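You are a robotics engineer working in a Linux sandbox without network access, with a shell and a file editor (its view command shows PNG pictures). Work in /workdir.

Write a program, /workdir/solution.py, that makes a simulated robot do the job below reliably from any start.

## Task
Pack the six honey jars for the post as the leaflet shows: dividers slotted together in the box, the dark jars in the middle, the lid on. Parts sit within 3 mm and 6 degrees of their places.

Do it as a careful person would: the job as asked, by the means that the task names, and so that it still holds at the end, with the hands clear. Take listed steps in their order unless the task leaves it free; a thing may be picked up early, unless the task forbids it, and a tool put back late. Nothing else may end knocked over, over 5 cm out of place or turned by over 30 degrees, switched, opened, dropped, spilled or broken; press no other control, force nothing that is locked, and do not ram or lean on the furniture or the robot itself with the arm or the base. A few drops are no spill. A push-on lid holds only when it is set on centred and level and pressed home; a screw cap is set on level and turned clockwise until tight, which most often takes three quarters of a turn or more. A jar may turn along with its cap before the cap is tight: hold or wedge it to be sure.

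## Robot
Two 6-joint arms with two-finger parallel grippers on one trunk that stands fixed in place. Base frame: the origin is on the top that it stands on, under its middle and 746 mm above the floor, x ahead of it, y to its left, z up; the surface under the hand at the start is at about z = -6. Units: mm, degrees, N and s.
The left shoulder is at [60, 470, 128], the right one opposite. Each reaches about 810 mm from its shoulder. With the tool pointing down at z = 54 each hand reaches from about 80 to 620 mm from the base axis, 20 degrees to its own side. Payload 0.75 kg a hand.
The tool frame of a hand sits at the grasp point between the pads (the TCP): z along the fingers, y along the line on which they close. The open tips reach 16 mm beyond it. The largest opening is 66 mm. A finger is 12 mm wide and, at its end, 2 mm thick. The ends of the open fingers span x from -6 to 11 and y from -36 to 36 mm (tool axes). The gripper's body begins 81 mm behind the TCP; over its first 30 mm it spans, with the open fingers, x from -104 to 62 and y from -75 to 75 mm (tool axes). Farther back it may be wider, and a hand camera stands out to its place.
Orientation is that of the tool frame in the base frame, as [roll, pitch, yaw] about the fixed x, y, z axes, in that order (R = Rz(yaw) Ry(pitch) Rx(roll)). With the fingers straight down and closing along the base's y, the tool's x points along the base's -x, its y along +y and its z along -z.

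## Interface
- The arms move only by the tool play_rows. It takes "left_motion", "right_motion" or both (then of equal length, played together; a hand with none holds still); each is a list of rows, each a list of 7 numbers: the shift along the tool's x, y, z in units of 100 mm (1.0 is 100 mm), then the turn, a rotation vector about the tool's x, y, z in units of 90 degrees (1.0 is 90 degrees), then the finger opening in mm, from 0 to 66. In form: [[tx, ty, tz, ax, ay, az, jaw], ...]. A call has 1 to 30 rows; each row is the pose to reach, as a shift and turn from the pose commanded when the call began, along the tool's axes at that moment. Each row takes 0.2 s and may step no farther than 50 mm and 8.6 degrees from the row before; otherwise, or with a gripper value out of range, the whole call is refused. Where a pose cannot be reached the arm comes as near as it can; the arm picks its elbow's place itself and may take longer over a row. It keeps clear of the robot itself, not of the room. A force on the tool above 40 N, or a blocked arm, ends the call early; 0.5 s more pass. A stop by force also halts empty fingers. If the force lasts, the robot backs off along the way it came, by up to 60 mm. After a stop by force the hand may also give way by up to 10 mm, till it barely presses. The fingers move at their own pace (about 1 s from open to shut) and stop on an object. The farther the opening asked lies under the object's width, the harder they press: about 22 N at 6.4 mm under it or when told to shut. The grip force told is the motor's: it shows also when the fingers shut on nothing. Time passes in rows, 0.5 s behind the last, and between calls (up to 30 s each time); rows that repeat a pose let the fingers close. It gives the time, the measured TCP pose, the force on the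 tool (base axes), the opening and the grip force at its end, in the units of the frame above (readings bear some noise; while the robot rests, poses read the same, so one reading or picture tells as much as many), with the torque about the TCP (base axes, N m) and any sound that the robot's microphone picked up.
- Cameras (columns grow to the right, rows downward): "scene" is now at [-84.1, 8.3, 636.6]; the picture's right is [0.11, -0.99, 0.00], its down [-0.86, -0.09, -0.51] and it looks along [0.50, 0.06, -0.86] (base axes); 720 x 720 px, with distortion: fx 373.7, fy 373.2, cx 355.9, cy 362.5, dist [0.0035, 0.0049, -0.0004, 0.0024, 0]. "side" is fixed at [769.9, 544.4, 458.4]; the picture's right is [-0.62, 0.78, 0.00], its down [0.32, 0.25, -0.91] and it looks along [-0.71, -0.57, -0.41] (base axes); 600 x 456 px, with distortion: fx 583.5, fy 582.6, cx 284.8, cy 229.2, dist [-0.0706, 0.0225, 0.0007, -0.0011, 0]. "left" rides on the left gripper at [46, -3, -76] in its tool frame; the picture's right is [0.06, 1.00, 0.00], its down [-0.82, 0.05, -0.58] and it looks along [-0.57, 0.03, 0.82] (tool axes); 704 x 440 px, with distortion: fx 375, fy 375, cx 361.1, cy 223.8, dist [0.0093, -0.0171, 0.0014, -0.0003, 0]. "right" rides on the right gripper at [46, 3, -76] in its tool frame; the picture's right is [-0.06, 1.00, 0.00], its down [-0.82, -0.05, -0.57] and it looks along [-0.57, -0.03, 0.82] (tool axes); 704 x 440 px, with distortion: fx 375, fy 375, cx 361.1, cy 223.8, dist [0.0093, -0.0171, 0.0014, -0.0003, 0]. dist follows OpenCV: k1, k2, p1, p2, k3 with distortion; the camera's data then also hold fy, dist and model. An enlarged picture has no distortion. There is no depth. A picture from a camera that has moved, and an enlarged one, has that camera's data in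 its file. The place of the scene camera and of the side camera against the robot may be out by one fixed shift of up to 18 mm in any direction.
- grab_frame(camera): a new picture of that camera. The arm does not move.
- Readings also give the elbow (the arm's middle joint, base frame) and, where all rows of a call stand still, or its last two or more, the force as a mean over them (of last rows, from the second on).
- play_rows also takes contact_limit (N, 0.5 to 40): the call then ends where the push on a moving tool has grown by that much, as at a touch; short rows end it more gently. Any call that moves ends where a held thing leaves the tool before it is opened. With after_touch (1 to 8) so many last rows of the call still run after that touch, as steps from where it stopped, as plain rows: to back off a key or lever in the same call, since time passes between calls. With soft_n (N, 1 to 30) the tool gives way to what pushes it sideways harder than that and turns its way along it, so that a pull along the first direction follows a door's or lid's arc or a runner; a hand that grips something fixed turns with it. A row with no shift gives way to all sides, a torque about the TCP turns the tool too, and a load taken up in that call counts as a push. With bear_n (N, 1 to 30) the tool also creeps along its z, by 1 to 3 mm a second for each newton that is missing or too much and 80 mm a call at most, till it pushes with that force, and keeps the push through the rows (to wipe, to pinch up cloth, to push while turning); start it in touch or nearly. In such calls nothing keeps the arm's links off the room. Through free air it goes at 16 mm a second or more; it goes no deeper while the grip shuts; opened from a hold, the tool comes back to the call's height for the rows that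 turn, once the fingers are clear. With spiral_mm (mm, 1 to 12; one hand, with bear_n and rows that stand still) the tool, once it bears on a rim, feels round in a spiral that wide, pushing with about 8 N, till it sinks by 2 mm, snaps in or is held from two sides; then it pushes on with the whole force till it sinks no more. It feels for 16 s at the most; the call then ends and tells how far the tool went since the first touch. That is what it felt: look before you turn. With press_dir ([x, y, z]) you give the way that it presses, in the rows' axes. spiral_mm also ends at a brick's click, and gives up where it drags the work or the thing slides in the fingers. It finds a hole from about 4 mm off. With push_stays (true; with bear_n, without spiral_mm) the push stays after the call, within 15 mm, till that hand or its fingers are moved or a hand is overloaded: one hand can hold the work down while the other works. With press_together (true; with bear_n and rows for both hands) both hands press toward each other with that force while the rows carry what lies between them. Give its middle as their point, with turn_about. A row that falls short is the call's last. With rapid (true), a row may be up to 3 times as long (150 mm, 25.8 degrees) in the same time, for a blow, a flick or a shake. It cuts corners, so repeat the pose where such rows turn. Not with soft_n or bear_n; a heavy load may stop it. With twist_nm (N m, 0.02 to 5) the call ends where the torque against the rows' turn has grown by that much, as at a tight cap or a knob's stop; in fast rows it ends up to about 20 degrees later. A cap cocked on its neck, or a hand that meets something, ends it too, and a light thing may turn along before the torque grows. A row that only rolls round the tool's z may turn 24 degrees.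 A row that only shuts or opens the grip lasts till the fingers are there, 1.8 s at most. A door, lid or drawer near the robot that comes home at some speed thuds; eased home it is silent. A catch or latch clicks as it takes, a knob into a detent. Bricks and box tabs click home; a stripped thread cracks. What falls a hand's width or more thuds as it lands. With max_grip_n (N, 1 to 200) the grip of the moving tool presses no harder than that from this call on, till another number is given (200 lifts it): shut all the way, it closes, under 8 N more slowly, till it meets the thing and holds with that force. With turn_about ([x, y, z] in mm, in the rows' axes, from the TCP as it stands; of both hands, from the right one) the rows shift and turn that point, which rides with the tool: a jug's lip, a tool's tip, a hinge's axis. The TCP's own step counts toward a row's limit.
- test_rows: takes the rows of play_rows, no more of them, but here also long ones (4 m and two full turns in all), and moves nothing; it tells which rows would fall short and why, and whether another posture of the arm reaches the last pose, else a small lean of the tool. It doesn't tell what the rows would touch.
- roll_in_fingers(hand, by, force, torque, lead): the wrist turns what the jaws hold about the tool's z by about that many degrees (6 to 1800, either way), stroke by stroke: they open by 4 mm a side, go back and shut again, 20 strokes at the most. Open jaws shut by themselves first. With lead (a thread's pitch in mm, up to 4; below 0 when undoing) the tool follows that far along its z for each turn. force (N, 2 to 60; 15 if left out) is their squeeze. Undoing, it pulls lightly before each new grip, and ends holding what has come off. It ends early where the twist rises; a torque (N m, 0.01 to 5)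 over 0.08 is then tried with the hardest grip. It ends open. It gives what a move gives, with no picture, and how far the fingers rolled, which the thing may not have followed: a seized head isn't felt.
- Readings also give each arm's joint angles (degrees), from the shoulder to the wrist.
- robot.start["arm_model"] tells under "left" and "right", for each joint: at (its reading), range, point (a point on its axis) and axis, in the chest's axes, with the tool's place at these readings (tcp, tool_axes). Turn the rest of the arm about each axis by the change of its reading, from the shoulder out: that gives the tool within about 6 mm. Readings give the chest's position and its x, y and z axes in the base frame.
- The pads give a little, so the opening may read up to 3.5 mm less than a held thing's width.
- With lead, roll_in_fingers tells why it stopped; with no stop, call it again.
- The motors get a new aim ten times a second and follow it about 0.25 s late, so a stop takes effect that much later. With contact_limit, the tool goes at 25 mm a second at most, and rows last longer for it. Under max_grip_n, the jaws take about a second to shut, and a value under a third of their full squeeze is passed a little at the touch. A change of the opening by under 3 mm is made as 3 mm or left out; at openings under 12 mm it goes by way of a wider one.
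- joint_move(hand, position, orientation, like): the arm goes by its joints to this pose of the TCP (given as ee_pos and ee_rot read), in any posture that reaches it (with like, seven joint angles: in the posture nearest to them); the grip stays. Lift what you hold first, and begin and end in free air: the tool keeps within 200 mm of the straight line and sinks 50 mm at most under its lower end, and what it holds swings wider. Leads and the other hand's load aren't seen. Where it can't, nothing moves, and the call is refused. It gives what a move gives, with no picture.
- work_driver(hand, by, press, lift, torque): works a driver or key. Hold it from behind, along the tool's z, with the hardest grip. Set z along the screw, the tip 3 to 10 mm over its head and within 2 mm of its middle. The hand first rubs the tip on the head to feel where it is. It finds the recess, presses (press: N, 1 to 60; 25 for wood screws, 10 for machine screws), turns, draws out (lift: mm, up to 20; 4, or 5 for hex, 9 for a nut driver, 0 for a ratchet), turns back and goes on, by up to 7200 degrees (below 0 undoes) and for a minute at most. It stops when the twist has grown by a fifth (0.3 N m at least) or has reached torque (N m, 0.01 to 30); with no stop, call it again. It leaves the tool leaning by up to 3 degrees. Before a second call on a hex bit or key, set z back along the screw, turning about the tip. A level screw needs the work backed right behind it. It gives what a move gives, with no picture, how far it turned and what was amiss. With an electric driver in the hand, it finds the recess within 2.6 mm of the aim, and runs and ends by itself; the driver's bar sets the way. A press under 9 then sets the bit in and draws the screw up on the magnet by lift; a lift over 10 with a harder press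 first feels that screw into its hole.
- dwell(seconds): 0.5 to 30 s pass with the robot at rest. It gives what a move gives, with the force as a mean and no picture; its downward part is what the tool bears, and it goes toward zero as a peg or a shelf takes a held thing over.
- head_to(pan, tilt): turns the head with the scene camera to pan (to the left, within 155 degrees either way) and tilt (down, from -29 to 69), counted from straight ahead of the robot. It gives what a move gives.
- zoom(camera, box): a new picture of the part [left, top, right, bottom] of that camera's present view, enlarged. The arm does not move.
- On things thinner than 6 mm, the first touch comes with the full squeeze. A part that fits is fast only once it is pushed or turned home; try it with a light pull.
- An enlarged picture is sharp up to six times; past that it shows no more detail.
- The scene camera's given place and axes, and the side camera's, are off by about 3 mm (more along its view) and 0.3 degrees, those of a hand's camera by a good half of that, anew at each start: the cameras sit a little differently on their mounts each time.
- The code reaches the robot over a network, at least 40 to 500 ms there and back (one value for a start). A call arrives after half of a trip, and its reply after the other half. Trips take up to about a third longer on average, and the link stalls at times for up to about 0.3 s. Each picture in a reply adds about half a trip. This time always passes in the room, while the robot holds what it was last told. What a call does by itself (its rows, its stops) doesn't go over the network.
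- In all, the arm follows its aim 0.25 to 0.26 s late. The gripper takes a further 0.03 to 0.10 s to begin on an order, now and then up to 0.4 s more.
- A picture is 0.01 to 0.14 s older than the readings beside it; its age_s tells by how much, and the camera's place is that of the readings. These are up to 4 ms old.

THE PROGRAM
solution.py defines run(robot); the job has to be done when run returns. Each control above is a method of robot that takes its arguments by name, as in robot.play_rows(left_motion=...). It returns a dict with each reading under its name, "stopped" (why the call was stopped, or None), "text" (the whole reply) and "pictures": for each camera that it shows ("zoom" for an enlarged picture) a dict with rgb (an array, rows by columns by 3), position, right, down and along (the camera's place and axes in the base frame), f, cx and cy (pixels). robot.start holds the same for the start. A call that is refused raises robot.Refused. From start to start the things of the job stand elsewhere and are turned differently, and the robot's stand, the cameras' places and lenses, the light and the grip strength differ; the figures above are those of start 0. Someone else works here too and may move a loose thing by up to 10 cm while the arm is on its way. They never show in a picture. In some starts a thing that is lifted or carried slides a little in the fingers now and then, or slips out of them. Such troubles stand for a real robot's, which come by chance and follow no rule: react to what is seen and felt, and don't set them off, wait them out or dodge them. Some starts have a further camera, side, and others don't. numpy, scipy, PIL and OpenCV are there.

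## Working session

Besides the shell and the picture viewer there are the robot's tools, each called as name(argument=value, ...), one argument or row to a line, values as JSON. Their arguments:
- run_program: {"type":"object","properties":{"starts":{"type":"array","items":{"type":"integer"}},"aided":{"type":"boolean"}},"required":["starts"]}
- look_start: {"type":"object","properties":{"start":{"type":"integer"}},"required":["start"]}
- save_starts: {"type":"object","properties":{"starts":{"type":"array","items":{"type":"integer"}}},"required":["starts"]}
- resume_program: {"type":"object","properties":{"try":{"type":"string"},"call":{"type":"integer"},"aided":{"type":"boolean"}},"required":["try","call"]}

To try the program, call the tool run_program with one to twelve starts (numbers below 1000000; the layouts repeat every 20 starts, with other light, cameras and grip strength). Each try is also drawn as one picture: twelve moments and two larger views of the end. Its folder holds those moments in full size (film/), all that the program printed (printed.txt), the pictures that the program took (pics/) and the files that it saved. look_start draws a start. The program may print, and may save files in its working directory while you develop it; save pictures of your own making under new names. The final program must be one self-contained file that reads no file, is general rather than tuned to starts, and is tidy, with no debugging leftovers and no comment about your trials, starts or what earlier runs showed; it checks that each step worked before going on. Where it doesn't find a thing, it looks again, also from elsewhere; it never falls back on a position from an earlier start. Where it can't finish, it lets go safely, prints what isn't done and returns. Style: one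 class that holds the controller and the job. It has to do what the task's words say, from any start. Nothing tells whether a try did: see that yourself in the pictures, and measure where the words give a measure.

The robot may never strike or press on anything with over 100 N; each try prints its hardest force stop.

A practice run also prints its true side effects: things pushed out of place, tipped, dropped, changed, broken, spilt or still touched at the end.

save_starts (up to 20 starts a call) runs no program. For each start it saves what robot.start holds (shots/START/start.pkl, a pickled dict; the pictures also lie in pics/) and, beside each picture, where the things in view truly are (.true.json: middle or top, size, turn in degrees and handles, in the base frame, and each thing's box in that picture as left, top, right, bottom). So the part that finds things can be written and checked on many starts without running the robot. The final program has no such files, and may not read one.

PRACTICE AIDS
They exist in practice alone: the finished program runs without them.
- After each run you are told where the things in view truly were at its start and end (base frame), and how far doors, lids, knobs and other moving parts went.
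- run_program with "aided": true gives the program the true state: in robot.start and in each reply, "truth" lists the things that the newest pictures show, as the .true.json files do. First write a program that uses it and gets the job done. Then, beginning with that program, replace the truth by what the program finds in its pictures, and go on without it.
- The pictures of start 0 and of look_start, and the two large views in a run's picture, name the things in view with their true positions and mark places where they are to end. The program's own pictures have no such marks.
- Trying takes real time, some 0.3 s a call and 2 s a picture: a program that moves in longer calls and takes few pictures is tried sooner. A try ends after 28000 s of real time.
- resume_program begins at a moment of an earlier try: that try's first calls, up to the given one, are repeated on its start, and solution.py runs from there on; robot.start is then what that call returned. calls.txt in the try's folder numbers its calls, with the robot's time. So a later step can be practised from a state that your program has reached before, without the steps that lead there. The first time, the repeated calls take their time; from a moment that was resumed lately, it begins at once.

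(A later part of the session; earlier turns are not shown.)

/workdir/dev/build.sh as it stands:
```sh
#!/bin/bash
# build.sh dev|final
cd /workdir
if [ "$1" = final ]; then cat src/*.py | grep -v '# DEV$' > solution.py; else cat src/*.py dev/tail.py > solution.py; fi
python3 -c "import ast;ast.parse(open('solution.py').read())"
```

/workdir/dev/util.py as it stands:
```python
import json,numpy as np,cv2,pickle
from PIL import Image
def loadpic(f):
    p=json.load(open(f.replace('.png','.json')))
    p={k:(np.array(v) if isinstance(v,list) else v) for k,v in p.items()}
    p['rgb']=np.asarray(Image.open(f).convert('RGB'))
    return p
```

```bash
cd /workdir; cat src/25_arm.py src/30_fit.py
```

```text
    # ------------------------------------------------------------ arm model

    def new_arm(self, hand):
        """An arm's state. Its error has four parts of six numbers: joint offsets, sag per
        lever, the shift and turn of the world against the base, and a local remainder."""
        model = self.robot.start["arm_model"][hand]
        chest = np.array(self.robot.start["chest position"])
        spread = np.r_[1, 1, 1, 3, 3, 3, 0, 0.6, 0.5, 1, 0.7, 0, 11, 11, 7, 0.3, 0.3, 0.3, REMAINDER]
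        return SimpleNamespace(
            zero=np.array(model["at"])[JOINTS], limits=np.array(model["range"])[JOINTS],
            points=np.array(model["point"])[JOINTS] + chest, axes=unit(np.array(model["axis"])[JOINTS]),
            tool=frame(model["tcp"] + chest, Rotation.from_matrix(np.transpose(model["tool_axes"])).as_matrix()),
            error=np.zeros(24), covariance=np.diag(spread ** 2.0), calibrated=False, mount=None,
            aim=self.read_pose(hand), jaw=OPEN, joints=None, lag=np.zeros(6), slack=np.ones(6), way=np.zeros(6))

    def read_pose(self, hand):
        rotation = Rotation.from_euler("xyz", self.reading[f"{hand}_ee_rot"], degrees=True)
        return frame(self.reading[f"{hand}_ee_pos"], rotation.as_matrix())

    def width(self, hand):
        return self.reading[f"{hand}_gripper_width"]

    def forward(self, hand, joints):
        """Tool pose, its Jacobian (per degree) and the joints' places for a perfect arm."""
        arm, pose = self.arm[hand], np.eye(4)
        axes, points = np.zeros((2, 6, 3))
        for i, (axis, point, angle) in enumerate(zip(arm.axes, arm.points, joints - arm.zero)):
            axes[i], points[i] = pose[:3, :3] @ axis, apply(pose, point)
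            rotation = turn(axis * angle)
            pose = pose @ frame(point - rotation @ point, rotation)
        pose = pose @ arm.tool
        return pose, np.vstack([np.radians(np.cross(axes, pose[:3, 3] - points)).T, axes.T]), points

    def true_pose(self, hand, joints):
        """World pose of the tool at these joint readings, and its Jacobian."""
        offset, sag, shift, remainder = self.arm[hand].error.reshape(4, 6)
        lever = self.forward(hand, joints)[1][2] / 10
        pose, jacobian, _ = self.forward(hand, joints + offset + sag * lever)
        pose = frame(shift[:3], turn(shift[3:])) @ pose
        return frame(pose[:3, 3] + remainder[:3], turn(remainder[3:]) @ pose[:3, :3]), jacobian

    def solve(self, hand, target, joints, model):
        """Joint angles near `joints` at which `model` gives the pose `target`, or None."""
        joints = np.array(joints, float)
        for _ in range(25):
            pose, jacobian = model(hand, joints)[:2]
            gap = gap_between(pose, target)
            if np.abs(gap).max() < 0.005:
                return joints
            step = np.linalg.solve(jacobian.T @ jacobian + 1e-4 * np.eye(6), jacobian.T @ gap)
            joints += step * min(1, 25 / np.abs(step).max())
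            joints[ELBOW] = max(joints[ELBOW], 3)
        return None

    def joints_for(self, hand, target):
        """Joint readings that bring the tool to a world pose, or None if it is out of reach."""
        arm = self.arm[hand]
        out = target[:3, 3] - 200 * target[:3, 2] - arm.points[0]
        azimuth = np.degrees(np.arctan2(out[1], out[0]))
        roll = wrapped(np.degrees(np.arctan2(-target[0, 1], target[1, 1])) - azimuth)
        joints = self.solve(hand, target, [-SIDE[hand] * azimuth, 5, 95, 0, 75, SIDE[hand] * roll], self.true_pose)
        if joints is None:
            return None
        joints[WRIST_ROLL] = wrapped(joints[WRIST_ROLL])
        inside = np.all((joints > arm.limits[:, 0] + 4) & (joints < arm.limits[:, 1] - 4))
        return joints if inside and joints[ELBOW] > STRETCHED else None

    def take_reading(self, reply):
        self.reading = reply
        for hand, arm in self.arm.items():
            joints = np.array(reply[f"{hand}_joint angles"])[JOINTS]
            pose, jacobian, _ = self.forward(hand, joints)
            gap = gap_between(pose, self.read_pose(hand))
            arm.joints = joints + np.linalg.solve(jacobian.T @ jacobian + np.eye(6), jacobian.T @ gap)
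            if hand in self.pose:
                travel = gap_between(self.pose[hand], self.true_pose(hand, arm.joints)[0])
                fade = np.r_[np.ones(18), np.full(6, np.exp(-np.linalg.norm(travel * [1, 1, 1, 3, 3, 3]) / 200))]
                arm.error = arm.error * fade
                arm.covariance = arm.covariance * np.outer(fade, fade)
                arm.covariance[18:, 18:] += np.diag((1 - fade[18:] ** 2) * REMAINDER ** 2)
            self.pose[hand] = self.true_pose(hand, arm.joints)[0]

    def error_effect(self, hand):
        """How the tool's pose, along its own axes, depends on the arm's error."""
        pose, jacobian = self.true_pose(hand, self.arm[hand].joints)
        shift = np.eye(6)
        shift[:3, 3:] = np.radians(np.cross(np.eye(3), pose[:3, 3])).T
        effect = np.hstack([jacobian, jacobian * jacobian[2] / 10, shift, np.eye(6)])
        return np.kron(np.eye(2), pose[:3, :3].T) @ effect

    def hand_doubt(self, hand):
        effect = self.error_effect(hand)
        return np.sqrt(np.diag(effect @ self.arm[hand].covariance @ effect.T) + REMAINDER ** 2)

    def learn_error(self, hand, doubt):
        """Kalman update of the arm's error from the hand pose just fitted with prior `doubt`."""
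        arm, effect = self.arm[hand], self.error_effect(hand)
        surprise = step_between(self.true_pose(hand, arm.joints)[0], self.pose[hand])
        sharpness = np.linalg.inv(self.covariance[hand])
        information = sharpness - np.diag(doubt ** -2.0)
        soften = np.linalg.inv(np.eye(6) + information * (REMAINDER / 8) ** 2)
        information, evidence = soften @ information, soften @ sharpness @ surprise
        shared = arm.covariance @ effect.T
        gain = shared @ np.linalg.inv(np.eye(6) + information @ effect @ shared)
        arm.error = arm.error + gain @ evidence
        covariance = arm.covariance - gain @ information @ shared.T
        arm.covariance = (covariance + covariance.T) / 2
        self.pose[hand] = self.true_pose(hand, arm.joints)[0]

    # ------------------------------------------------------------ motion

    def play(self, hand, aims, jaw=None):
        """Sends aims (poses in the frame of the readings) as rows."""
        arm = self.arm[hand]
        arm.jaw = arm.jaw if jaw is None else float(np.clip(jaw, 0, OPEN))
        path = [arm.aim]
        for aim in aims:
            start, step = path[-1], step_between(path[-1], aim)
            count = int(max(np.linalg.norm(step[:3]) / 48, np.linalg.norm(step[3:]) / 8)) + 1
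            path += [stepped(start, step * (i + 1) / count) for i in range(count)]
        for first in range(1, len(path), 18):
            part = path[first:first + 18]
            rows = [[*(step_between(arm.aim, aim) / ROW_UNITS).tolist(), arm.jaw] for aim in part]
            self.take_reading(self.robot.play_rows(**{f"{hand}_motion": rows}))
            arm.aim = part[-1]
            if self.reading["stopped"]:
                arm.aim = self.read_pose(hand)
                arm.lag, arm.way = np.zeros(6), np.zeros(6)
                raise RuntimeError(f"the {hand} hand was stopped: {self.reading['stopped']}")

    def friction(self, hand, joints):
        """How far each joint's aim has to lead before the joint moves."""
        lever = abs(self.forward(hand, joints)[1][2, SHOULDER])
        return self.arm[hand].slack * [0.17, 0.13 * lever, 0.55, 0.2, 0.18, 0.15]

    def drive(self, hand, path, jaw=None, free_air=True):
        """Takes the joints along `path`, each aim leading by that joint's friction.

        In free air, the lead that was really needed is noted for the next move.
        """
        arm = self.arm[hand]
        start = before = arm.joints
        way, aims = np.zeros(6), []
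        for joints in path:
            moving = np.abs(joints - before) > 0.02
            way, before = np.where(moving, np.sign(joints - before), way), np.where(moving, joints, before)
            friction = self.friction(hand, joints)
            asked = joints + arm.lag + np.where(way != 0, way, 0.5 * arm.way) * friction
            aims.append(self.forward(hand, asked)[0])
        self.play(hand, aims, jaw)
        if free_air:
            short = np.where(way != 0, np.clip(path[-1] - arm.joints, -1, 1), 0)
            stuck = (way != 0) & (np.abs(arm.joints - start) < 0.03)
            short = short + stuck * way * 0.1 * friction
            turned = way * arm.way < 0
            arm.slack = np.clip(arm.slack * (1 + turned * way * 0.3 * short / friction), 0.6, 1.6)
            arm.lag = arm.lag + short - way * (self.friction(hand, path[-1]) - friction)
        arm.way = np.where(way != 0, way, arm.way)

    def move(self, hand, *targets, jaw=None, pace=35.0, free_air=True):
        """Takes the tool in straight lines through world poses, at `pace` mm a row."""
        path, start = [self.arm[hand].joints], self.pose[hand]
        for target in targets:
            goal = self.joints_for(hand, target)
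            if goal is None:
                raise RuntimeError(f"the {hand} hand cannot reach {np.round(target[:3, 3])}")
            spin = SIDE[hand] * ((goal - path[-1])[WRIST_ROLL] - (goal - path[-1])[0])
            lean = turn_vector(turn(-Z * spin) @ target[:3, :3] @ start[:3, :3].T)
            shift = target[:3, 3] - start[:3, 3]
            count = int(max(np.linalg.norm(shift), 5 * np.linalg.norm(lean + Z * spin)) / pace) + 1
            shares = np.arange(1, count + 1) / count
            if target is targets[-1]:
                shares = np.r_[shares[:-1], 1 - 0.4 / count, 1 - 0.1 / count, 1, 1]
            for t in shares:
                pose = frame(start[:3, 3] + t * shift, turn(Z * spin * t) @ turn(lean * t) @ start[:3, :3])
                path.append(self.solve(hand, pose, path[-1], self.true_pose))
                if path[-1] is None:
                    raise RuntimeError(f"the {hand} hand finds no way to {np.round(target[:3, 3])}")
            start = target
        self.drive(hand, path[1:], jaw, free_air)

    def settle(self, hand, target, tolerance, name=None, rounds=12):
        """Creeps till the tool, or the held thing `name`, is within `tolerance` of a pose."""
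        arm, tolerance = self.arm[hand], np.array(tolerance, float)
        for _ in range(rounds):
            pose = self.world(name or hand)
            miss = step_between(pose, target) / tolerance
            self.log("settle", miss * tolerance, arm.lag, arm.slack)  # DEV
            if np.abs(miss).max() < 1:
                return True
            jacobian = self.true_pose(hand, arm.joints)[1]
            jacobian[:3] += np.radians(np.cross(jacobian[3:].T, pose[:3, 3] - self.pose[hand][:3, 3])).T
            effect = np.kron(np.eye(2), pose[:3, :3].T) @ jacobian / tolerance[:, None]
            # Each joint that moves adds its own scatter, so only those that pay are used.
            scatter = np.sum((effect * (0.04 + 0.08 * self.friction(hand, arm.joints))) ** 2, 0)
            options = []
            for choice in range(1, 64):
                used = (choice >> np.arange(6)) & 1
                part = effect * used
                step = np.linalg.solve(part.T @ part + 0.02 * np.eye(6), part.T @ miss)
                options.append((np.sum((miss - part @ step) ** 2) + scatter @ used, choice, step))
            self.drive(hand, [arm.joints + min(options)[2]] * 2)
        return False

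    def set_jaw(self, hand, opening, rows=5):
        self.play(hand, [self.arm[hand].aim] * rows, opening)

    def park(self, hand):
        """Takes a hand up and aside, out of the scene camera's view of the work."""
        home = fingers_down([250, SIDE[hand] * 400, 210], -SIDE[hand] * 50)
        if np.linalg.norm(home[:3, 3] - self.pose[hand][:3, 3]) > 50:
            self.move(hand, home, pace=45)

    # ------------------------------------------------------------ fitting shapes to pictures

    def world(self, name):
        """World pose of a thing; one in a hand or in the box is stored relative to that."""
        holder = self.holder.get(name)
        return self.pose[holder] @ self.pose[name] if holder else self.pose[name]

    def remember(self, name, pose, holder=None, model=None):
        self.pose[name] = inverse(self.pose[holder]) @ pose if holder else pose
        self.shape[name], self.holder[name] = model or SHAPES[kind_of(name)], holder

    def forget(self, *names):
        for name in names:
            for table in (self.pose, self.shape, self.holder):
                table.pop(name, None)

    def camera_pose(self, view):
        return self.pose[view.hand] @ view.mount if view.hand else view.mount

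    def project(self, view, points):
        local = apply(inverse(self.camera_pose(view)), points)
        depth = np.maximum(local[..., 2], 1.0)
        x, y = local[..., 0] / depth, local[..., 1] / depth
        k1, k2, p1, p2, k3 = view.dist
        r2 = np.minimum(x * x + y * y, 2.5)
        radial = 1 + r2 * (k1 + r2 * (k2 + r2 * k3))
        cross = np.clip(x * y, -2, 2)
        bent = np.stack([x * radial + 2 * p1 * cross + p2 * (r2 + 2 * np.minimum(x * x, 2.5)),
                         y * radial + 2 * p2 * cross + p1 * (r2 + 2 * np.minimum(y * y, 2.5))], -1)
        return bent * view.focal + view.centre

    def on_level(self, view, pixels, height):
        """Where the rays through `pixels` meet the level plane at `height`."""
        matrix = np.array([[view.focal[0], 0, view.centre[0]], [0, view.focal[1], view.centre[1]], [0, 0, 1]])
        flat = cv2.undistortPoints(np.array(pixels, float).reshape(-1, 1, 2), matrix, view.dist)[:, 0]
        camera = self.camera_pose(view)
        rays = np.c_[flat, np.ones(len(flat))] @ camera[:3, :3].T
        return camera[:3, 3] + rays * ((height - camera[2, 3]) / np.minimum(rays[:, 2:], -1e-3))

    def facing_edges(self, name, eye):
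        """Edge samples of a thing that face `eye`: point, half length, inward way, contrast."""
        pose, model = self.world(name), self.shape[name]
        eye = apply(inverse(pose), eye)
        point, half, face, other, crease, outline = (model.edges[:, i:i + 3] for i in range(0, 18, 3))
        radius = model.edges[:, 18:]
        sight = unit(eye - point)
        first, second = dot(face, sight) > 0.03, dot(other, sight) > 0.03
        both = (first & second)[:, None]
        across = unit(np.cross(sight, half))
        across *= np.sign(dot(across, face + other))[:, None]
        point = point + radius * (np.where(both, unit(face + other), across) - face - other)
        overlap = dot(face, other)[:, None]
        inward = np.where(both, unit(overlap * face - other), -across)
        contrast = np.where(both, crease, outline)
        keep = (first | second) & ~np.isnan(contrast[:, 0])
        rows = [np.hstack([point, half, inward, contrast])[keep]]
        away = np.hypot(eye[0], eye[1])
        for size, height in model.flanks:
            if away > 1.5 * size:
                for side in (1, -1):
                    angle = np.arctan2(eye[1], eye[0]) + side * np.arccos(size / away)
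                    out = np.array([np.cos(angle), np.sin(angle), 0])
                    rows.append(np.r_[out * size + Z * height, Z * 1.5, -out, UNLIKE][None])
        rows, rotation = np.vstack(rows), pose[:3, :3].T
        return apply(pose, rows[:, :3]), rows[:, 3:6] @ rotation, rows[:, 6:9] @ rotation, rows[:, 9:]

    def in_sight(self, view, points):
        """Which points lie in the picture and are not hidden by a known thing or a hand."""
        eye = self.camera_pose(view)[:3, 3]
        pixels = np.round(self.project(view, points)).astype(int)
        size = np.array(view.clear.shape[::-1])
        inside = np.clip(pixels, 0, size - 1)
        seen = np.all((pixels > 3) & (pixels < size - 4), 1) & view.clear[inside[:, 1], inside[:, 0]]
        for name, model in self.shape.items():
            back = inverse(self.world(name))
            origin, ends = apply(back, eye), apply(back, points)
            for low, high in model.blocks:
                seen &= ~hits_block(origin, ends, low + 0.8, high - 0.8)
        return seen

    def measure(self, view, name, free, spread):
        """Looks across each visible edge sample for colour steps of the right kind.

        Returns, per sample, the offsets (pixels) and weights of the best steps, and how
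        the sample moves with the free poses, whose uncertainty `spread` sets the search.
        """
        samples = self.facing_edges(name, self.camera_pose(view)[:3, 3])
        seen = self.in_sight(view, samples[0])
        if not seen.any():
            return None
        point, half, inward, contrast = (a[seen] for a in samples)
        pixel = self.project(view, point)
        along = self.project(view, point + half) - pixel
        normal = unit(along[:, ::-1] * [1, -1])
        slope = np.stack([dot(self.project(view, point + 0.1 * a) - pixel, normal) / 0.1 for a in (X, Y, Z)], 1)
        outward = np.where(dot(slope, inward) > 0, -1.0, 1.0)[:, None]
        normal, slope = normal * outward, slope * outward

        columns = []
        for moved in free:
            sign = (moved in (name, self.holder.get(name))) - (moved == view.hand)
            pose = self.world(moved)
            local, lever = slope @ pose[:3, :3], apply(inverse(pose), point)
            columns.append(sign * np.hstack([local, np.radians(np.cross(lever, local))]))
        jacobian = np.hstack(columns)
        doubt = np.linalg.norm(jacobian * spread, axis=1)
        limit = np.minimum(2.5 * doubt + 4, 90)

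        offsets = np.arange(-int(limit.max()) - 4, int(limit.max()) + 5)
        grid = (pixel[:, None, None] + offsets[None, :, None, None] * normal[:, None, None]
                + np.linspace(-0.9, 0.9, 9)[None, None, :, None] * along[:, None, None]).astype(np.float32)
        strip = cv2.remap(view.image, grid.reshape(len(pixel), -1, 2), None, cv2.INTER_LINEAR,
                          borderMode=cv2.BORDER_REPLICATE).reshape(len(pixel), len(offsets), 9, 3).mean(2)
        clear = cv2.remap(view.clear.astype(np.uint8), grid[:, :, 4].copy(), None, cv2.INTER_NEAREST)
        gradient = gaussian_filter1d(strip, 1.0, axis=1, order=1)
        grey = gradient.mean(2, keepdims=True)
        strength = np.sqrt(grey[..., 0] ** 2 + 2 * dot(gradient - grey, gradient - grey))
        before, after = np.roll(strength, 1, 1), np.roll(strength, -1, 1)
        logs = np.log(gaussian_filter1d(strip, 0.8, axis=1) + 0.04)
        step = np.roll(logs, 2, 1) - np.roll(logs, -2, 1)
        grey = step.mean(2, keepdims=True)
        any_step = np.sqrt(grey[..., 0] ** 2 + 2 * dot(step - grey, step - grey)) / 0.18
        weight = np.where(contrast.any(1)[:, None], dot(step, contrast[:, None]), any_step)
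        weight = np.tanh(np.maximum(1.5 * weight - 0.3, 0))
        weight *= (strength > before) & (strength >= after) & (np.abs(offsets) <= limit[:, None]) & (clear > 0)
        place = offsets + 0.5 * (after - before) / np.maximum(2 * strength - before - after, 1e-6)
        best = np.argsort(-weight, axis=1)[:, :6]
        weight = np.take_along_axis(weight, best, 1)
        place = np.where(weight > 0, np.take_along_axis(place, best, 1), 0)
        return SimpleNamespace(name=name, view=view, pixel=pixel, normal=normal, jacobian=jacobian,
                               doubt=doubt, place=place, weight=weight)

    def fit(self, sightings, free, tries=24):
        """Adjusts poses until the things' edges lie on those in the pictures.

        `sightings` lists (view, names); `free` maps a name to the uncertainty of its pose
        (three shifts, three turns, along its own axes). Returns for each (camera, name)
        the share of the visible edge samples that found their edge, and their number.
        """
        prior = np.maximum(np.concatenate([np.array(s, float) for s in free.values()]), 1e-4)
        first = {name: self.pose[name].copy() for name in free}
        quality = {(view.hand or "scene", name): (0.0, 0) for view, names in sightings for name in names}
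        for scale, count in ((1.0, tries), (0.2, max(1, tries // 4)), (0.03, 1)):
            found = [self.measure(view, name, free, prior * scale) for view, names in sightings for name in names]
            found = [f for f in found if f]
            if not found:
                return quality
            jacobian, doubt, place, weight = (np.concatenate([getattr(f, key) for f in found])
                                              for key in ("jacobian", "doubt", "place", "weight"))
            jacobian = jacobian * prior
            so_far = np.concatenate([step_between(first[name], self.pose[name]) for name in free]) / prior
            steps = self.random.normal(size=(count, len(prior))) * scale
            steps[0] = 0
            for blur in (0.3, 0.3, 0.2, 0.15, 0.1, 0.07, 0.04, 0.02, 0.01, 0, 0, 0):
                variance = (0.7 ** 2 + (blur * doubt) ** 2)[:, None]
                miss = place - (steps @ jacobian.T)[..., None]
                match = weight * np.exp(-miss ** 2 / variance / 2)
                total = match.sum(2)
                share = 0.3 * match / (total[..., None] + 0.15) / variance
                normal = (jacobian.T * share.sum(2)[:, None]) @ jacobian + np.eye(len(prior))
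                pull = dot(share, miss) @ jacobian - (so_far + steps)
                steps = steps + np.linalg.solve(normal, pull[..., None])[..., 0]
            best = np.argmax(0.3 * np.log(total + 0.15).sum(1) - dot(so_far + steps, so_far + steps) / 2)
            for name, step in zip(free, (steps[best] * prior).reshape(-1, 6)):
                self.pose[name] = stepped(self.pose[name], step)
        covariance = np.linalg.inv(normal[best]) * np.outer(prior, prior)
        self.covariance = {name: covariance[6 * i:6 * i + 6, 6 * i:6 * i + 6] for i, name in enumerate(free)}
        hits = np.any((weight > 0.25) & (np.abs(miss[best]) < 1.3), 1)
        for f, hit in zip(found, np.split(hits, np.cumsum([len(f.pixel) for f in found])[:-1])):
            quality[f.view.hand or "scene", f.name] = (hit.mean(), int(hit.sum()))
        return quality
```

```bash
cd /workdir; cat src/40_see.py
```

```text
    # ------------------------------------------------------------ pictures

    def view_of(self, picture, hand=None):
        """A picture with its camera model, scaled to the grey top and with the robot masked."""
        axes = np.transpose([picture["right"], picture["down"], picture["along"]])
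        mount = frame(picture["position"], Rotation.from_matrix(axes).as_matrix())
        if hand:
            if self.arm[hand].mount is None:
                self.arm[hand].mount = inverse(self.read_pose(hand)) @ mount
            mount = self.arm[hand].mount
        image = np.asarray(picture["rgb"], np.float32)
        view = SimpleNamespace(hand=hand, mount=mount, centre=np.array([picture["cx"], picture["cy"]]),
                               focal=np.array([picture["f"], picture.get("fy", picture["f"])]),
                               dist=np.array(picture.get("dist", np.zeros(5)), float), maps={})
        if hand or "scene" not in self.white:
            smooth = cv2.blur(image, (5, 5))
            if hand:
                colours = smooth[::6, ::6].reshape(-1, 3)
            else:
                top = np.mgrid[-100:380:8, -320:320:8, 0:1].reshape(3, 1, -1).T
                colours = cv2.remap(smooth, self.project(view, top).astype(np.float32), None, cv2.INTER_NEAREST)[:, 0]
            level = colours.mean(1)
            grey = (np.ptp(colours, axis=1) < 0.25 * level) & (level > 0.6 * np.percentile(level, 80))
            self.white[hand or "scene"] = (np.median(colours[grey], 0) if grey.sum() > 50 and not hand
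                                           else np.full(3, max(np.percentile(level, 85), 20)))
        view.image = (image / self.white[hand or "scene"]).astype(np.float32)
        view.clear = ~(self.finger_mask(view) if hand else self.arm_mask(view))
        return view

    def cover(self, view, hulls):
        mask = np.zeros(view.image.shape[:2], np.uint8)
        for points in hulls:
            pixels = np.clip(self.project(view, points), -9000, 9000).astype(np.int32)
            cv2.fillConvexPoly(mask, cv2.convexHull(pixels), 1)
        return mask

    def finger_hulls(self, hand):
        return [apply(self.pose[hand], (part + Y * self.width(hand) / 2) * [1, side, 1])
                for part in (FINGER_WEDGE, FINGER_KNUCKLE) for side in (1, -1)]

    def finger_mask(self, view):
        mask = self.cover(view, self.finger_hulls(view.hand))
        smooth = cv2.blur(view.image, (5, 5))
        black = (smooth.max(2) < 0.4) & (np.ptp(smooth, axis=2) < 0.06)
        mask |= cv2.dilate(mask, np.ones((15, 15))) & black
        return cv2.dilate(mask, np.ones((7, 7))) > 0

    def arm_mask(self, view):
        hulls, cube = [], corners([-32] * 3, [32] * 3)
        for hand in HANDS:
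            tool, _, points = self.forward(hand, self.arm[hand].joints)
            points = points + self.pose[hand][:3, 3] - tool[:3, 3]
            hulls += [np.vstack([cube + points[a], cube + points[b]]) for a, b in ((1, 2), (2, 4))]
            hulls += [apply(self.pose[hand], corners(*part)) for part in HAND_BLOCKS] + self.finger_hulls(hand)
        return cv2.dilate(self.cover(view, hulls), np.ones((9, 9))) > 0

    def hand_view(self, hand):
        return self.view_of(self.robot.grab_frame(camera=hand)["pictures"][hand], hand)

    def close_view(self, points, margin):
        """An enlarged scene picture of `points`, with `margin` mm round them."""
        points = np.reshape(points, (-1, 1, 3)) + compass(8) * margin
        pixels = self.project(self.overview, points).reshape(-1, 2)
        size = np.array(self.overview.clear.shape[::-1])
        half = int(np.clip(np.ptp(pixels, axis=0).max() / 2, size.min() / 12, size.min() / 2))
        u, v = np.clip((pixels.min(0) + pixels.max(0)) / 2, half, size - half).astype(int).tolist()
        reply = self.robot.zoom(camera="scene", box=[u - half, v - half, u + half, v + half])
        return self.view_of(reply["pictures"]["zoom"])

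    def box_view(self):
        return self.close_view(apply(self.pose["box"], corners(*block(BOX_L, BOX_W, 0, 75))), 18)

    # ------------------------------------------------------------ finding things

    def colour_map(self, view, colour):
        if colour not in view.maps:
            logs = np.log(cv2.GaussianBlur(view.image, (0, 0), 0.4 + view.focal[0] / 1200) + 0.04)
            traits = np.dstack([logs.mean(2), logs[..., 0] - logs[..., 2], logs[..., 1] - logs[..., 0]])
            mean, spread = COLOURS[colour]
            distance = np.sum(((traits - mean) / spread) ** 2, 2)
            view.maps[colour] = (1 / (1 + (distance / 3.5) ** 3)).astype(np.float32)
        return view.maps[colour]

    def likeness(self, view, kind, rotation, positions, patches=None):
        """How well the picture's colours agree (0 to 1) with a part at each of `positions`."""
        positions = np.reshape(positions, (-1, 3))
        sight = unit(self.camera_pose(view)[:3, 3] - positions)
        score = np.ones(len(positions))
        for spot in SHAPES[kind].patches[:patches]:
            pixels = self.project(view, positions[:, None] + spot.points @ rotation.T).astype(np.float32)
            match = cv2.remap(self.colour_map(view, spot.colour), pixels, None, cv2.INTER_LINEAR)
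            facing = np.maximum(sight @ rotation @ spot.normals.T, 0) ** 2 + 1e-6
            share = dot(match, facing) / facing.sum(1)
            score *= share if spot.present else 1 - share
        return score

    def candidates(self, view, kind, rest, yaws, step, apart, count):
        """The likeliest poses, by colour, of a part that rests as in the pose `rest`."""
        grid = np.mgrid[-20:580:step, -480:480:step, 0:1].reshape(3, -1).T + Z * rest[2, 3]
        spot = SHAPES[kind].patches[kind == "board"]
        reach = np.linalg.norm(spot.points, axis=1).max() * view.focal[0] / 600
        far = cv2.distanceTransform((self.colour_map(view, spot.colour) < 0.5).astype(np.uint8), cv2.DIST_L2, 3)
        pixels = np.round(self.project(view, grid)).astype(int)
        inside = np.all((pixels >= 0) & (pixels < far.shape[::-1]), 1)
        grid = grid[inside][far[pixels[inside, 1], pixels[inside, 0]] < reach]
        if not len(grid):
            return []
        turned = [upright(-Z * rest[2, 3], yaw) @ rest for yaw in yaws]
        scores = np.hstack([[self.likeness(view, kind, pose[:3, :3], part + pose[:3, 3]) for pose in turned]
                            for part in np.array_split(grid, len(grid) // 4000 + 1)])
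        found = []
        while len(found) < count and scores.max() > 0.08:
            i, j = np.unravel_index(scores.argmax(), scores.shape)
            self.log("candidate", kind, grid[j], yaws[i], scores[i, j])  # DEV
            found.append(frame(grid[j]) @ turned[i])
            scores[:, np.linalg.norm(grid - grid[j], axis=1) < apart] = 0
        return found

    def confirm(self, view, name, pose, doubt, holder=None, least=0.6):
        """Fits a part near `pose` and keeps it in mind if its edges are really there."""
        self.remember(name, pose, holder)
        share, count = self.fit([(view, [name])], {name: doubt})[view.hand or "scene", name]
        if share < least or count < 12:
            self.forget(name)
        return name in self.pose

    def level(self):
        """Height of the top that everything stands on."""
        return self.pose["box"][2, 3]

    def find_box(self):
        """Locates the box, where it was last or anywhere else; returns a close view of it."""
        last = self.pose.get("box")
        if last is not None:
            view = self.box_view()
            if self.confirm(view, "box", last, [4, 4, 0.1, 0.02, 0.02, 3]):
                return view
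        self.forget(*PLACES)
        rest = upright([0, 0, 0 if last is None else last[2, 3]])
        for guess in self.candidates(self.overview, "box", rest, range(0, 180, 10), 7, 40, 4):
            self.remember("box", guess)
            view = self.box_view()
            if self.confirm(view, "box", guess, [7, 7, 9, 0.3, 0.3, 5], least=0.45):
                return view
        raise RuntimeError("the box is not to be seen")

    def find_jars(self, kind, wanted):
        """Locates loose jars of a kind, standing or lying."""
        names = []
        standing = upright([0, 0, self.level() + BOARD_T])
        lying = frame([-JAR_H / 2, 0, self.level() + JAR_R + 2], turn(Y * 90))
        for rest, yaws, doubt in ((standing, [0], [4, 4, 4, 0.2, 0.2, 0]),
                                  (lying, range(0, 360, 20), [4, 4, 4, 10, 1, 0])):
            if len(names) == wanted:
                break
            guesses = [guess for guess in self.candidates(self.overview, kind, rest, yaws, 4, 35, 8)
                       if not self.taken(guess)][:wanted - len(names) + 1]
            view = None
            for guess in guesses:
                middle = apply(guess, Z * JAR_H / 2)
                if len(names) == wanted or self.taken(guess):
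                    continue
                if view is None or not self.in_frame(view, middle + compass(8) * 45):
                    near = [apply(g, Z * JAR_H / 2) for g in guesses if np.linalg.norm(g[:3, 3] - middle) < 210]
                    view = self.close_view(near, 55)
                name = f"{kind} loose {len(names)}"
                if self.confirm(view, name, guess, doubt, least=0.5):
                    names.append(name)
        return names

    def in_frame(self, view, points):
        pixels = self.project(view, points)
        return np.all((pixels > 0) & (pixels < view.clear.shape[::-1]))

    def taken(self, jar_pose):
        """Whether a jar that is already known is at this pose."""
        middle = Z * JAR_H / 2
        return any(np.linalg.norm(apply(self.world(name), middle) - apply(jar_pose, middle)) < 38
                   for name in self.shape if kind_of(name) in JARS)

    def find_lid(self):
        rest = upright([0, 0, self.level() + BOARD_T])
        for guess in self.candidates(self.overview, "lid", rest, range(0, 180, 10), 7, 40, 2):
            view = self.close_view(apply(guess, border(LID_L, LID_W, LID_H / 2)), 35)
            if self.confirm(view, "lid loose", guess, [7, 7, 6, 1, 1, 5]):
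                return ["lid loose"]
        return []

    def find_cards(self):
        """Locates the dividers that stand in the holders on their board."""
        names = []
        for guess in self.candidates(self.overview, "board", upright([0, 0, self.level()]), range(0, 180, 6), 8, 60, 3):
            view = self.close_view(apply(guess, border(BOARD_L, BOARD_W, BOARD_T)), 10)
            if self.confirm(view, "board", guess, [8, 8, 1, 0.2, 0.2, 4], least=0.45):
                break
        else:
            return names
        board = self.pose["board"] @ upright([0, 0, BOARD_T], 0 if self.pose["board"][0, 1] > 0 else 180)
        for slot, kind in enumerate(("long", "short", "short")):
            name = f"{kind} loose {slot}"
            if self.confirm(view, name, board @ frame([0, -5 - RACK_PITCH * slot, 0]), [6, 1, 0.5, 1, 0.1, 0.5]):
                names.append(name)
        return names
```

```bash
cd /workdir; cat src/50_job.py
```

```text
    # ------------------------------------------------------------ looking

    def survey(self):
        """With the hands aside, finds the box and sees which places in it are filled."""
        for hand in HANDS:
            self.park(hand)
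        self.overview = self.view_of(self.robot.grab_frame(camera="scene")["pictures"]["scene"])
        self.forget(*(name for name in self.shape if name != "box" and name not in PLACES))
        view = self.find_box()
        for name in reversed(PLACES):
            kind, pose = kind_of(name), self.pose["box"] @ PLACES[name]
            if "lid on top" in self.packed and kind != "lid":
                break
            self.forget(name)
            self.packed.discard(name)
            if kind not in CARDS and self.likeness(view, kind, pose[:3, :3], pose[:3, 3], 1)[0] < 0.4:
                continue
            doubt = [0.7, 0.4, 1.5, 0.7, 1, 0.3] if kind in CARDS else [1.5, 1.5, 2, 1, 1, kind == "lid"]
            if self.confirm(view, name, pose, doubt, "box", least=0.5):
                miss = step_between(PLACES[name], self.pose[name])
                self.log("in box", name, miss)  # DEV
                if np.linalg.norm(miss[:3]) < 3 and np.linalg.norm(miss[3:]) < 4:
                    self.packed.add(name)

    def calibrate(self, hand):
        """First look with a hand: where its camera sits, and how far the arm is off."""
        arm, side = self.arm[hand], SIDE[hand]
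        for aside, height in ((130, 170), (90, 140), (170, 200)):
            middle = self.pose["box"][:3, 3]
            spot = [max(middle[0], 170), middle[1] + side * aside, self.level() + height]
            self.move(hand, fingers_down(spot, -side * 90), jaw=OPEN)
            picture = self.robot.grab_frame(camera=hand)["pictures"][hand]
            view = self.view_of(picture, hand)
            view.clear[:] = True
            self.remember("fingers", self.pose[hand], hand, fingers_shape(self.width(hand), arm.mount[:3, 3]))
            if self.fit([(view, ["fingers"])], {"fingers": [2, 2, 2, 0, 0, 0]})[hand, "fingers"][0] > 0.6:
                arm.mount = inverse(self.pose["fingers"]) @ arm.mount
            self.forget("fingers")
            view, expected = self.view_of(picture, hand), self.pose[hand]
            doubt = self.hand_doubt(hand)
            quality = self.fit([(view, list(self.shape))], {hand: doubt}, tries=160)
            if self.overall(quality.values()) > 0.6 and quality[hand, "box"][1] > 40:
                self.learn_error(hand, doubt)
                arm.calibrated = True
                return
            self.pose[hand] = expected
        raise RuntimeError(f"the {hand} hand's camera does not find the box")

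    @staticmethod
    def overall(qualities):
        """Share of matched samples among the things that were found at all."""
        found = [(share, count) for share, count in qualities if count]
        return sum(count for _, count in found) / max(1, sum(count / share for share, count in found))

    def look_at_part(self, hand, name):
        """Refines the poses of the hand and of the loose part under it."""
        view, doubt, expected = self.hand_view(hand), self.hand_doubt(hand), self.pose[hand]
        kind = kind_of(name)
        loose = [1, 0.7, 0.5, 0.7, 0.2, 0.4] if kind in CARDS else [1.5, 1.5, 1.5, 0.3, 0.3, 0.5 * (kind == "lid")]
        share, count = self.fit([(view, list(self.shape))], {hand: doubt, name: loose})[hand, name]
        if share < 0.5 or count < 12:
            self.pose[hand] = expected
            raise RuntimeError(f"the {kind} part is no longer where it was seen")
        self.learn_error(hand, doubt)

    def look_at_load(self, hand, name, slip=1.0):
        """Refines the poses of the box, the hand and the part in it, from both cameras."""
        self.check_grip(hand, name)
        names = [n for n in self.shape if n == "box" or self.holder[n]]
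        sightings = [(self.hand_view(hand), names), (self.box_view(), names)]
        doubt, before = self.hand_doubt(hand), dict(self.pose)
        grip = np.array([2, 0.4, 2, 0.3, 2, 0.3] if kind_of(name) not in JARS else [2, 1, 2, 1, 2, 0])
        for moved, slid in ((1, slip), (8, 4)):
            free = {hand: doubt, name: grip * [slid, 1, slid, 1, slid, 1],
                    "box": [moved, moved, 0.1, 0.03, 0.03, 0.7 * moved]}
            quality = self.fit(sightings, free, tries=24 if moved == 1 else 80)
            box, part = (self.overall([quality[hand, n], quality["scene", n]]) for n in ("box", name))
            if box > 0.6 and part > 0.5:
                self.learn_error(hand, doubt)
                return
            self.pose.update(before)
        raise RuntimeError("the box has moved" if box <= 0.6 else f"the {name} has shifted in the fingers")

    # ------------------------------------------------------------ handling parts

    def check_grip(self, hand, name):
        size = {"long": CARD_T, "short": CARD_T, "lid": FIN_T}.get(kind_of(name), 2 * CAP_R)
        self.log("grip", self.width(hand), self.reading[f"{hand}_grip_force"])  # DEV
        if not max(size - 4.5, 0.4) < self.width(hand) < size + 3:
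            raise RuntimeError(f"the {hand} hand does not hold the {name}")

    def strain(self, hand, poses):
        """Cost of working at tool poses: grows near the arm's limits and near the trunk."""
        cost = 0.0
        for pose in poses:
            joints = self.joints_for(hand, pose)
            if joints is None:
                return np.inf
            trunk = apply(inverse(pose), np.arange(60, 400, 20)[:, None] * Z)
            room = min(np.linalg.norm(trunk - np.clip(trunk, *part), axis=1).min() for part in HAND_BLOCKS)
            cost = max(cost, 2 * max(0, 42 - joints[ELBOW]) + max(0, abs(joints[WRIST_ROLL]) - 60) / 8
                       + max(0, 55 - room))
        return cost

    def plan(self, name, place):
        """Chooses the hand, its grip (a tool pose in the part's frame) and the part's turn in the box."""
        kind, source = kind_of(name), self.world(name)
        if kind in JARS:
            grips = [(fingers_down([0, 0, JAR_H + 2], h), 0) for h in range(0, 360, 30)]
        else:
            height = FIN_TOP - 4 if kind == "lid" else CARD_H - 1
            grips = [(fingers_down([x, 0, height], h) @ frame(rotation=turn(Y * lean)), abs(lean) + (x * (90 - h) > 0))
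                     for x in ((-18, 18) if kind == "short" else (0,)) for h in (0, 180)
                     for lean in (0, 10, -10, 20, -20)]
        options = []
        for hand in HANDS:
            for grip, cost in grips:
                cost += self.strain(hand, [source @ grip, raised(source @ grip, 70)])
                if np.isinf(cost):
                    continue
                spins = np.arange(45, 360, 90) - yaw_of(grip) if kind in JARS else (0, 180)
                for spin in spins:
                    seat = PLACES[place] @ upright([0, 0, 0], spin)
                    end = self.pose["box"] @ seat @ grip
                    swing = abs(wrapped(yaw_of(end) - yaw_of(source @ grip))) / 60
                    options.append((cost + swing + self.strain(hand, [end, raised(end, CLEARANCE[kind])]),
                                    len(options), hand, grip, seat))
        if not options or np.isinf(min(options)[0]):
            raise RuntimeError(f"no hand reaches both the {place} and its place")
        self.log("plan", place, min(options)[:3], yaw_of(source @ min(options)[3]) + 180, tilt_of(min(options)[3]))  # DEV
        return min(options)[2:]

    def pick(self, hand, name, grip, place):
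        """Takes a loose part; from then on it goes by the name of its place."""
        kind = kind_of(name)
        opening = 58 if kind in JARS else 24 if kind == "lid" else 14
        above = raised(self.world(name) @ grip, 55)
        self.move(hand, raised(above, max(0, self.level() + 125 - above[2, 3])), above, jaw=max(opening, 36))
        self.look_at_part(hand, name)
        self.move(hand, raised(self.world(name) @ grip, 24), jaw=opening, pace=15)
        self.settle(hand, raised(self.world(name) @ grip, 24), [1.5, 1, 3, 1, 1, 1])
        self.look_at_part(hand, name)
        self.move(hand, self.world(name) @ grip, pace=8)
        if not self.settle(hand, self.world(name) @ grip, [1, 0.6, 1, 0.7, 0.7, 0.7], rounds=6):
            if np.linalg.norm(step_between(self.pose[hand], self.world(name) @ grip)[:3]) > 3:
                raise RuntimeError(f"the fingers do not get round the {place}")
        self.set_jaw(hand, 0)
        self.remember(place, self.world(name), hand)
        self.pose[place][1, 3] = 0
        self.forget(name)
        self.check_grip(hand, place)

    def tool_for(self, name, seat, height):
        """The tool pose that holds a part `height` over its seat in the box."""
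        return self.pose["box"] @ raised(seat, height) @ inverse(self.pose[name])

    def carry(self, hand, name, seat):
        kind = kind_of(name)
        rise = self.level() + (66 if kind in CARDS else 88) - self.world(name)[2, 3]
        start, end = raised(self.pose[hand], rise), self.tool_for(name, seat, CLEARANCE[kind])
        self.move(hand, raised(self.pose[hand], 20), pace=8, free_air=False)
        self.check_grip(hand, name)
        way = [start, raised(end, max(0, start[2, 3] - end[2, 3])), end]
        self.move(hand, *(pose for pose in way if self.joints_for(hand, pose) is not None), pace=25)

    def miss(self, name, seat):
        return step_between(self.pose["box"] @ seat, self.world(name))

    def insert(self, hand, name, seat):
        """Lines a held part up just over the rim, feels it in and takes it down to its seat."""
        kind = kind_of(name)
        rim = BOX_H - seat[2, 3]
        fine = [0.6, 0.25, 1.0, 0.8, 0.5, 0.2] if kind in CARDS else [0.5, 0.5, 1.2, 0.6, 0.6, 0.4 if kind == "lid" else 3]
        self.look_at_load(hand, name, slip=2)
        if kind not in CARDS:
            self.settle(hand, self.pose["box"] @ raised(seat, CLEARANCE[kind]), [1.5, 1.5, 3, 1.5, 1.5, 2], name)
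        for attempt in range(5):
            self.move(hand, self.tool_for(name, seat, rim + 6), pace=8)
            self.look_at_load(hand, name)
            self.settle(hand, self.pose["box"] @ raised(seat, rim + 2.5), fine, name)
            self.move(hand, self.tool_for(name, seat, rim - 8), pace=2, free_air=False)
            self.log("entered", self.miss(name, seat), self.reading[f"{hand}_wrist_force"])  # DEV
            self.look_at_load(hand, name)
            miss = self.miss(name, seat)
            self.log("seen", miss)  # DEV
            if miss[2] < rim - 4 and np.abs(miss[3:5]).max() < 2.5:
                break
        else:
            raise RuntimeError(f"the {name} does not go in")
        self.move(hand, self.tool_for(name, seat, 0), pace=4, free_air=False)
        self.log("down", self.miss(name, seat), self.reading[f"{hand}_wrist_force"])  # DEV
        self.move(hand, self.tool_for(name, seat, -5), pace=4, free_air=False)
        self.log("pressed", self.miss(name, seat), self.reading[f"{hand}_wrist_force"])  # DEV

    def release(self, hand, name):
        """Stops pressing, opens the fingers a little and draws them out upward."""
        self.drive(hand, [self.arm[hand].joints], free_air=False)
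        self.remember(name, self.world(name), "box")
        self.set_jaw(hand, self.width(hand) + 11)
        self.move(hand, raised(self.pose[hand], 28), pace=10, free_air=False)
        self.retreat(hand)

    def retreat(self, hand):
        """Lifts the hand over everything, drawing it towards its shoulder where it must."""
        pose = raised(self.pose[hand], max(0, self.level() + 135 - self.pose[hand][2, 3]))
        inward = unit((self.arm[hand].points[0] - pose[:3, 3]) * [1, 1, 0])
        for back in range(0, 100, 10):
            if self.joints_for(hand, frame(inward * back) @ pose) is not None:
                self.move(hand, frame(inward * back) @ pose)
                return

    def pack(self, place):
        kind = kind_of(place)
        if kind in JARS:
            names = [name for jar in JARS for name in self.find_jars(
                jar, sum(kind_of(p) == jar and p not in self.packed for p in PLACES))]
        else:
            names = self.find_lid() + self.find_cards()
        names = [name for name in names if kind_of(name) == kind]
        if not names:
            raise RuntimeError(f"the {place} is not to be seen")
        hand, grip, seat = self.plan(names[0], place)
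        if not self.arm[hand].calibrated:
            self.calibrate(hand)
            hand, grip, seat = self.plan(names[0], place)
        self.pick(hand, names[0], grip, place)
        self.carry(hand, place, seat)
        self.insert(hand, place, seat)
        self.release(hand, place)

    def run(self):
        for _ in range(12):
            self.survey()
            missing = [place for place in PLACES if place not in self.packed]
            if not missing:
                print("DONE")
                return
            self.log("=====", missing[0])  # DEV
            self.pack(missing[0])


def run(robot):
    HoneyPacker(robot).run()
```

```bash
cd /workdir; dev/build.sh dev; cat dev/dbg.py; cat dev/mont.py; ls dev runs
```

```text
import sys,glob,pickle,numpy as np,cv2
sys.path.insert(0,'/workdir/dev')
from util import *
from mont import mont
np.set_printoptions(precision=2,suppress=True,linewidth=200)
exec(compile(''.join(open(f).read() for f in sorted(glob.glob('/workdir/src/*.py'))),'sol','exec'))
def overlay(P,view,names,k=1,crop=None):
    im=np.clip(view.image*110,0,255).astype(np.uint8)
    im=cv2.resize(im,None,fx=k,fy=k,interpolation=cv2.INTER_CUBIC)
    cl=cv2.resize(view.clear.astype(np.uint8),im.shape[1::-1],interpolation=cv2.INTER_NEAREST)
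    im[cl==0,2]=np.minimum(im[cl==0,2].astype(int)+25,255)
    for n in names:
        m=P.measure(view,n,{n:0},np.zeros(6))
        if not m: continue
        for px,nr,pl,w in zip(m.pixel,m.normal,m.place,m.weight):
            hit=np.any((w>.25)&(abs(pl)<1.3))
            t=np.array([nr[1],-nr[0]])*2.5
            f=lambda p:tuple(int(x) for x in np.round(((p+.5)*k-.5)*16))
            cv2.line(im,f(px-t),f(px+t),(0,255,255) if hit else (255,0,0),1,cv2.LINE_AA,4)
    if crop: im=im[int(crop[1]*k):int(crop[3]*k),int(crop[0]*k):int(crop[2]*k)]
    return im
def readpose(r,h): return frame(r[h+'_ee_pos'],Rotation.from_euler('xyz',r[h+'_ee_rot'],degrees=True).as_matrix())
def mkview(p,hand=None,r=None):
    im=p['rgb'].astype(np.float32)
    b=cv2.blur(im,(5,5))[::4,::4].reshape(-1,3); g=b.mean(1)
    ok=(np.ptp(b,axis=1)<0.22*g)&(g>50)
    grey=np.median(b[ok],0) if ok.sum()>100 else np.full(3,100.)
    R=np.array([p['right'],p['down'],p['along']]).T;u,_,vt=np.linalg.svd(R)
    M=frame(p['position'],u@vt)
    if hand: M=inverse(readpose(r,hand))@M
    im=(im/grey).astype(np.float32)
    clear=np.ones(im.shape[:2],bool)
    if hand:
        b=cv2.blur(im,(5,5));d=(b.max(2)<.45)&(np.ptp(b,axis=2)<.08);d[:130]=0
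        clear=cv2.dilate(d.astype(np.uint8),np.ones((11,11)))==0
    return SimpleNamespace(image=im,hand=hand,mount=M,focal=np.array([p['f'],p.get('fy',p['f'])]),centre=np.array([p['cx'],p['cy']]),dist=np.array(p.get('dist',np.zeros(5)),float),clear=clear)
def rectify(P,view,T,xr,yr,res=8):
    xs=np.arange(xr[0],xr[1],1/res);ys=np.arange(yr[1],yr[0],-1/res)
    G=np.stack([*np.meshgrid(xs,ys),np.zeros((len(ys),len(xs)))],-1)
    uv=P.project(view,apply(T,G)).astype(np.float32)
    im=np.clip(cv2.remap(view.image,uv,None,cv2.INTER_CUBIC)*130,0,255).astype(np.uint8)
    for x in range(int(np.ceil(xr[0]/10))*10,int(xr[1]),10):
        im[::6,int((x-xr[0])*res)]=255;cv2.putText(im,str(x),(int((x-xr[0])*res)+2,12),0,.4,(255,255,0))
    for y in range(int(np.ceil((yr[0]+.1)/10))*10,int(yr[1]),10):
        im[int((yr[1]-y)*res),::6]=255;cv2.putText(im,str(y),(2,int((yr[1]-y)*res)-2),0,.4,(255,255,0))
    return im
def fq(q): return ' '.join(f'{k[0][0]}:{k[1]}={v[0]:.2f}/{v[1]}' for k,v in q.items())
def fp(T): return f"{T[:3,3]} yaw {yaw_of(T):.2f} tilt {np.degrees(T[:2,2])}"
HoneyPacker.log=lambda s,*a:None
def loadfit(run,i,when='after'):
    d=glob.glob(f'/workdir/runs/{run}*')[0];F=pickle.load(open(d+'/fits.pkl','rb'))[i]
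    P=HoneyPacker.__new__(HoneyPacker);P.random=np.random.default_rng(0)
    P.pose=dict(F[when]);P.holder=F['holder'];P.shape={n:SHAPES[kind_of(n)] for n in P.holder if kind_of(n) in SHAPES};S=[]
    for v,n in F['views']:
        v=SimpleNamespace(**v);v.clear=cv2.imdecode(v.clear,0)>0;v.maps={}
        v.image=(np.asarray(Image.open(glob.glob(f'{d}/pics/{v.n:03d}_*.png')[0]).convert('RGB'))/v.white).astype(np.float32);S.append((v,[x for x in n if x in P.shape]))
    return P,S,F
if __name__=='__main__':
    ims=[]
    for i in sys.argv[3:]:
        P,S,F=loadfit(sys.argv[1],int(i));ims+=[overlay(P,v,n) for v,n in S]
    ims.sort(key=lambda i:-i.shape[0]);n=min(len(ims),2 if len(ims) in(2,4) else 3)
    rows=[np.hstack([np.pad(i,((0,ims[k].shape[0]-i.shape[0]),(0,720-i.shape[1]),(0,0))) for i in ims[k:k+n]]) for k in range(0,len(ims),n)]
    mont([np.vstack([np.pad(r,((0,0),(0,720*n-r.shape[1]),(0,0))) for r in rows])],'/workdir/pics/m1.png',1,.75,float(sys.argv[2]))
import sys,numpy as np
from PIL import Image
def mont(files,out,cols=2,gamma=0.7,scale=1):
    ims=[Image.open(f).convert('RGB') if isinstance(f,str) else Image.fromarray(f) for f in files]
    w=max(i.width for i in ims);h=max(i.height for i in ims)
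    rows=(len(ims)+cols-1)//cols
    W=Image.new('RGB',(w*cols,h*rows))
    for j,im in enumerate(ims): W.paste(im,((j%cols)*w,(j//cols)*h))
    a=(255*(np.asarray(W)/255.)**gamma).astype('uint8')
    W=Image.fromarray(a)
    if scale!=1: W=W.resize((int(W.width*scale),int(W.height*scale)),Image.LANCZOS)
    W.save(out)
if __name__=='__main__':
    mont(sys.argv[4:],sys.argv[1],int(sys.argv[2]),scale=float(sys.argv[3]))
dev:
base0.py
build.sh
cal.pkl
dbg.py
mont.py
t1.py
t2.py
t3.py
t4.py
t5.py
t6.py
t7.py
t8.py
t9.py
tail.py
util.py

runs:
002_start0
003_start0
004_start0
004_start2
004_start7
```

run_program(
  starts=[0],
  aided=true,
)

```text
start 0: the program ran to its end; ended at 261 s after 205 calls; force stops 0; side effects: none; picture: runs/005_start0/film.png
truly, at the start (base frame, mm): honey gift box middle [169.0, 65.0, 14.0], turned 94.0 degrees; long card divider middle [264.0, 277.0, 20.0], turned -91.0 degrees; short card divider middle [164.0, 278.0, 20.0], turned -91.0 degrees; short card divider middle [214.0, 278.0, 20.0], turned -91.0 degrees; green box lid middle [352.0, 276.0, 40.0], turned -91.0 degrees; light honey jar middle [237.0, -133.0, 35.0], turned 89.0 degrees; light honey jar middle [154.0, -214.0, 35.0], turned 89.0 degrees; light honey jar middle [319.0, -134.0, 35.0], turned 89.0 degrees; light honey jar middle [236.0, -215.0, 35.0], turned 89.0 degrees; dark honey jar middle [155.0, -132.0, 35.0], turned 89.0 degrees; dark honey jar middle [304.0, -247.0, 35.0], turned 46.0 degrees; jar board middle [236.0, -174.0, -2.0], turned -91.0 degrees; honey pack leaflet middle [518.0, 30.0, 127.0], turned -93.0 degrees; divider board middle [269.0, 277.0, 4.0], turned -91.0 degrees; small orange t-shirt middle [464.0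, -401.0, 28.0], its own corners (two of the hem, then the upper outer ends) [[454.0, -444.0, -5.0], [437.0, -393.0, -4.0], [461.0, -285.0, -5.0], [519.0, -444.0, -5.0]], the middle of its top edge [466.0, -371.0, 50.0], 18% lying open
truly, at the end (base frame, mm): honey gift box middle [172.0, 64.0, 14.0], turned 93.0 degrees; long card divider middle [173.0, 65.0, 16.0], turned -87.0 degrees; short card divider middle [172.0, 91.0, 16.0], turned 3.0 degrees; short card divider middle [174.0, 38.0, 16.0], turned 3.0 degrees; green box lid middle [352.0, 276.0, 40.0], turned -91.0 degrees; light honey jar middle [237.0, -133.0, 35.0], turned 89.0 degrees; light honey jar middle [154.0, -214.0, 35.0], turned 89.0 degrees; light honey jar middle [319.0, -134.0, 35.0], turned 89.0 degrees; light honey jar middle [236.0, -215.0, 35.0], turned 89.0 degrees; dark honey jar middle [147.0, 63.0, 31.0], turned 77.0 degrees; dark honey jar middle [199.0, 69.0, 31.0], turned 35.0 degrees; divider board middle [269.0, 277.0, 4.0], turned -91.0 degrees; small orange t-shirt middle [464.0, -401.0, 28.0], its own corners (two of the hem, then the upper outer ends) [[454.0, -444.0, -5.0], [437.0, -393.0, -4.0], [461.0, -285.0, -5.0], [519.0, -444.0, -5.0]], the middle of its top edge [466.0, -371.0, 50.0], 18% lying open; jar board middle [236.0, -174.0, -2.0], turned -91.0 degrees
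un
    self.pack(missing[0])
    ~~~~~~~~~^^^^^^^^^^^^
  File "solution.py", line 1162, in pack
    raise RuntimeError(f"the {place} is not to be seen")
RuntimeError: the dark jar 1 is not to be seen

real 302 cpu 16
```

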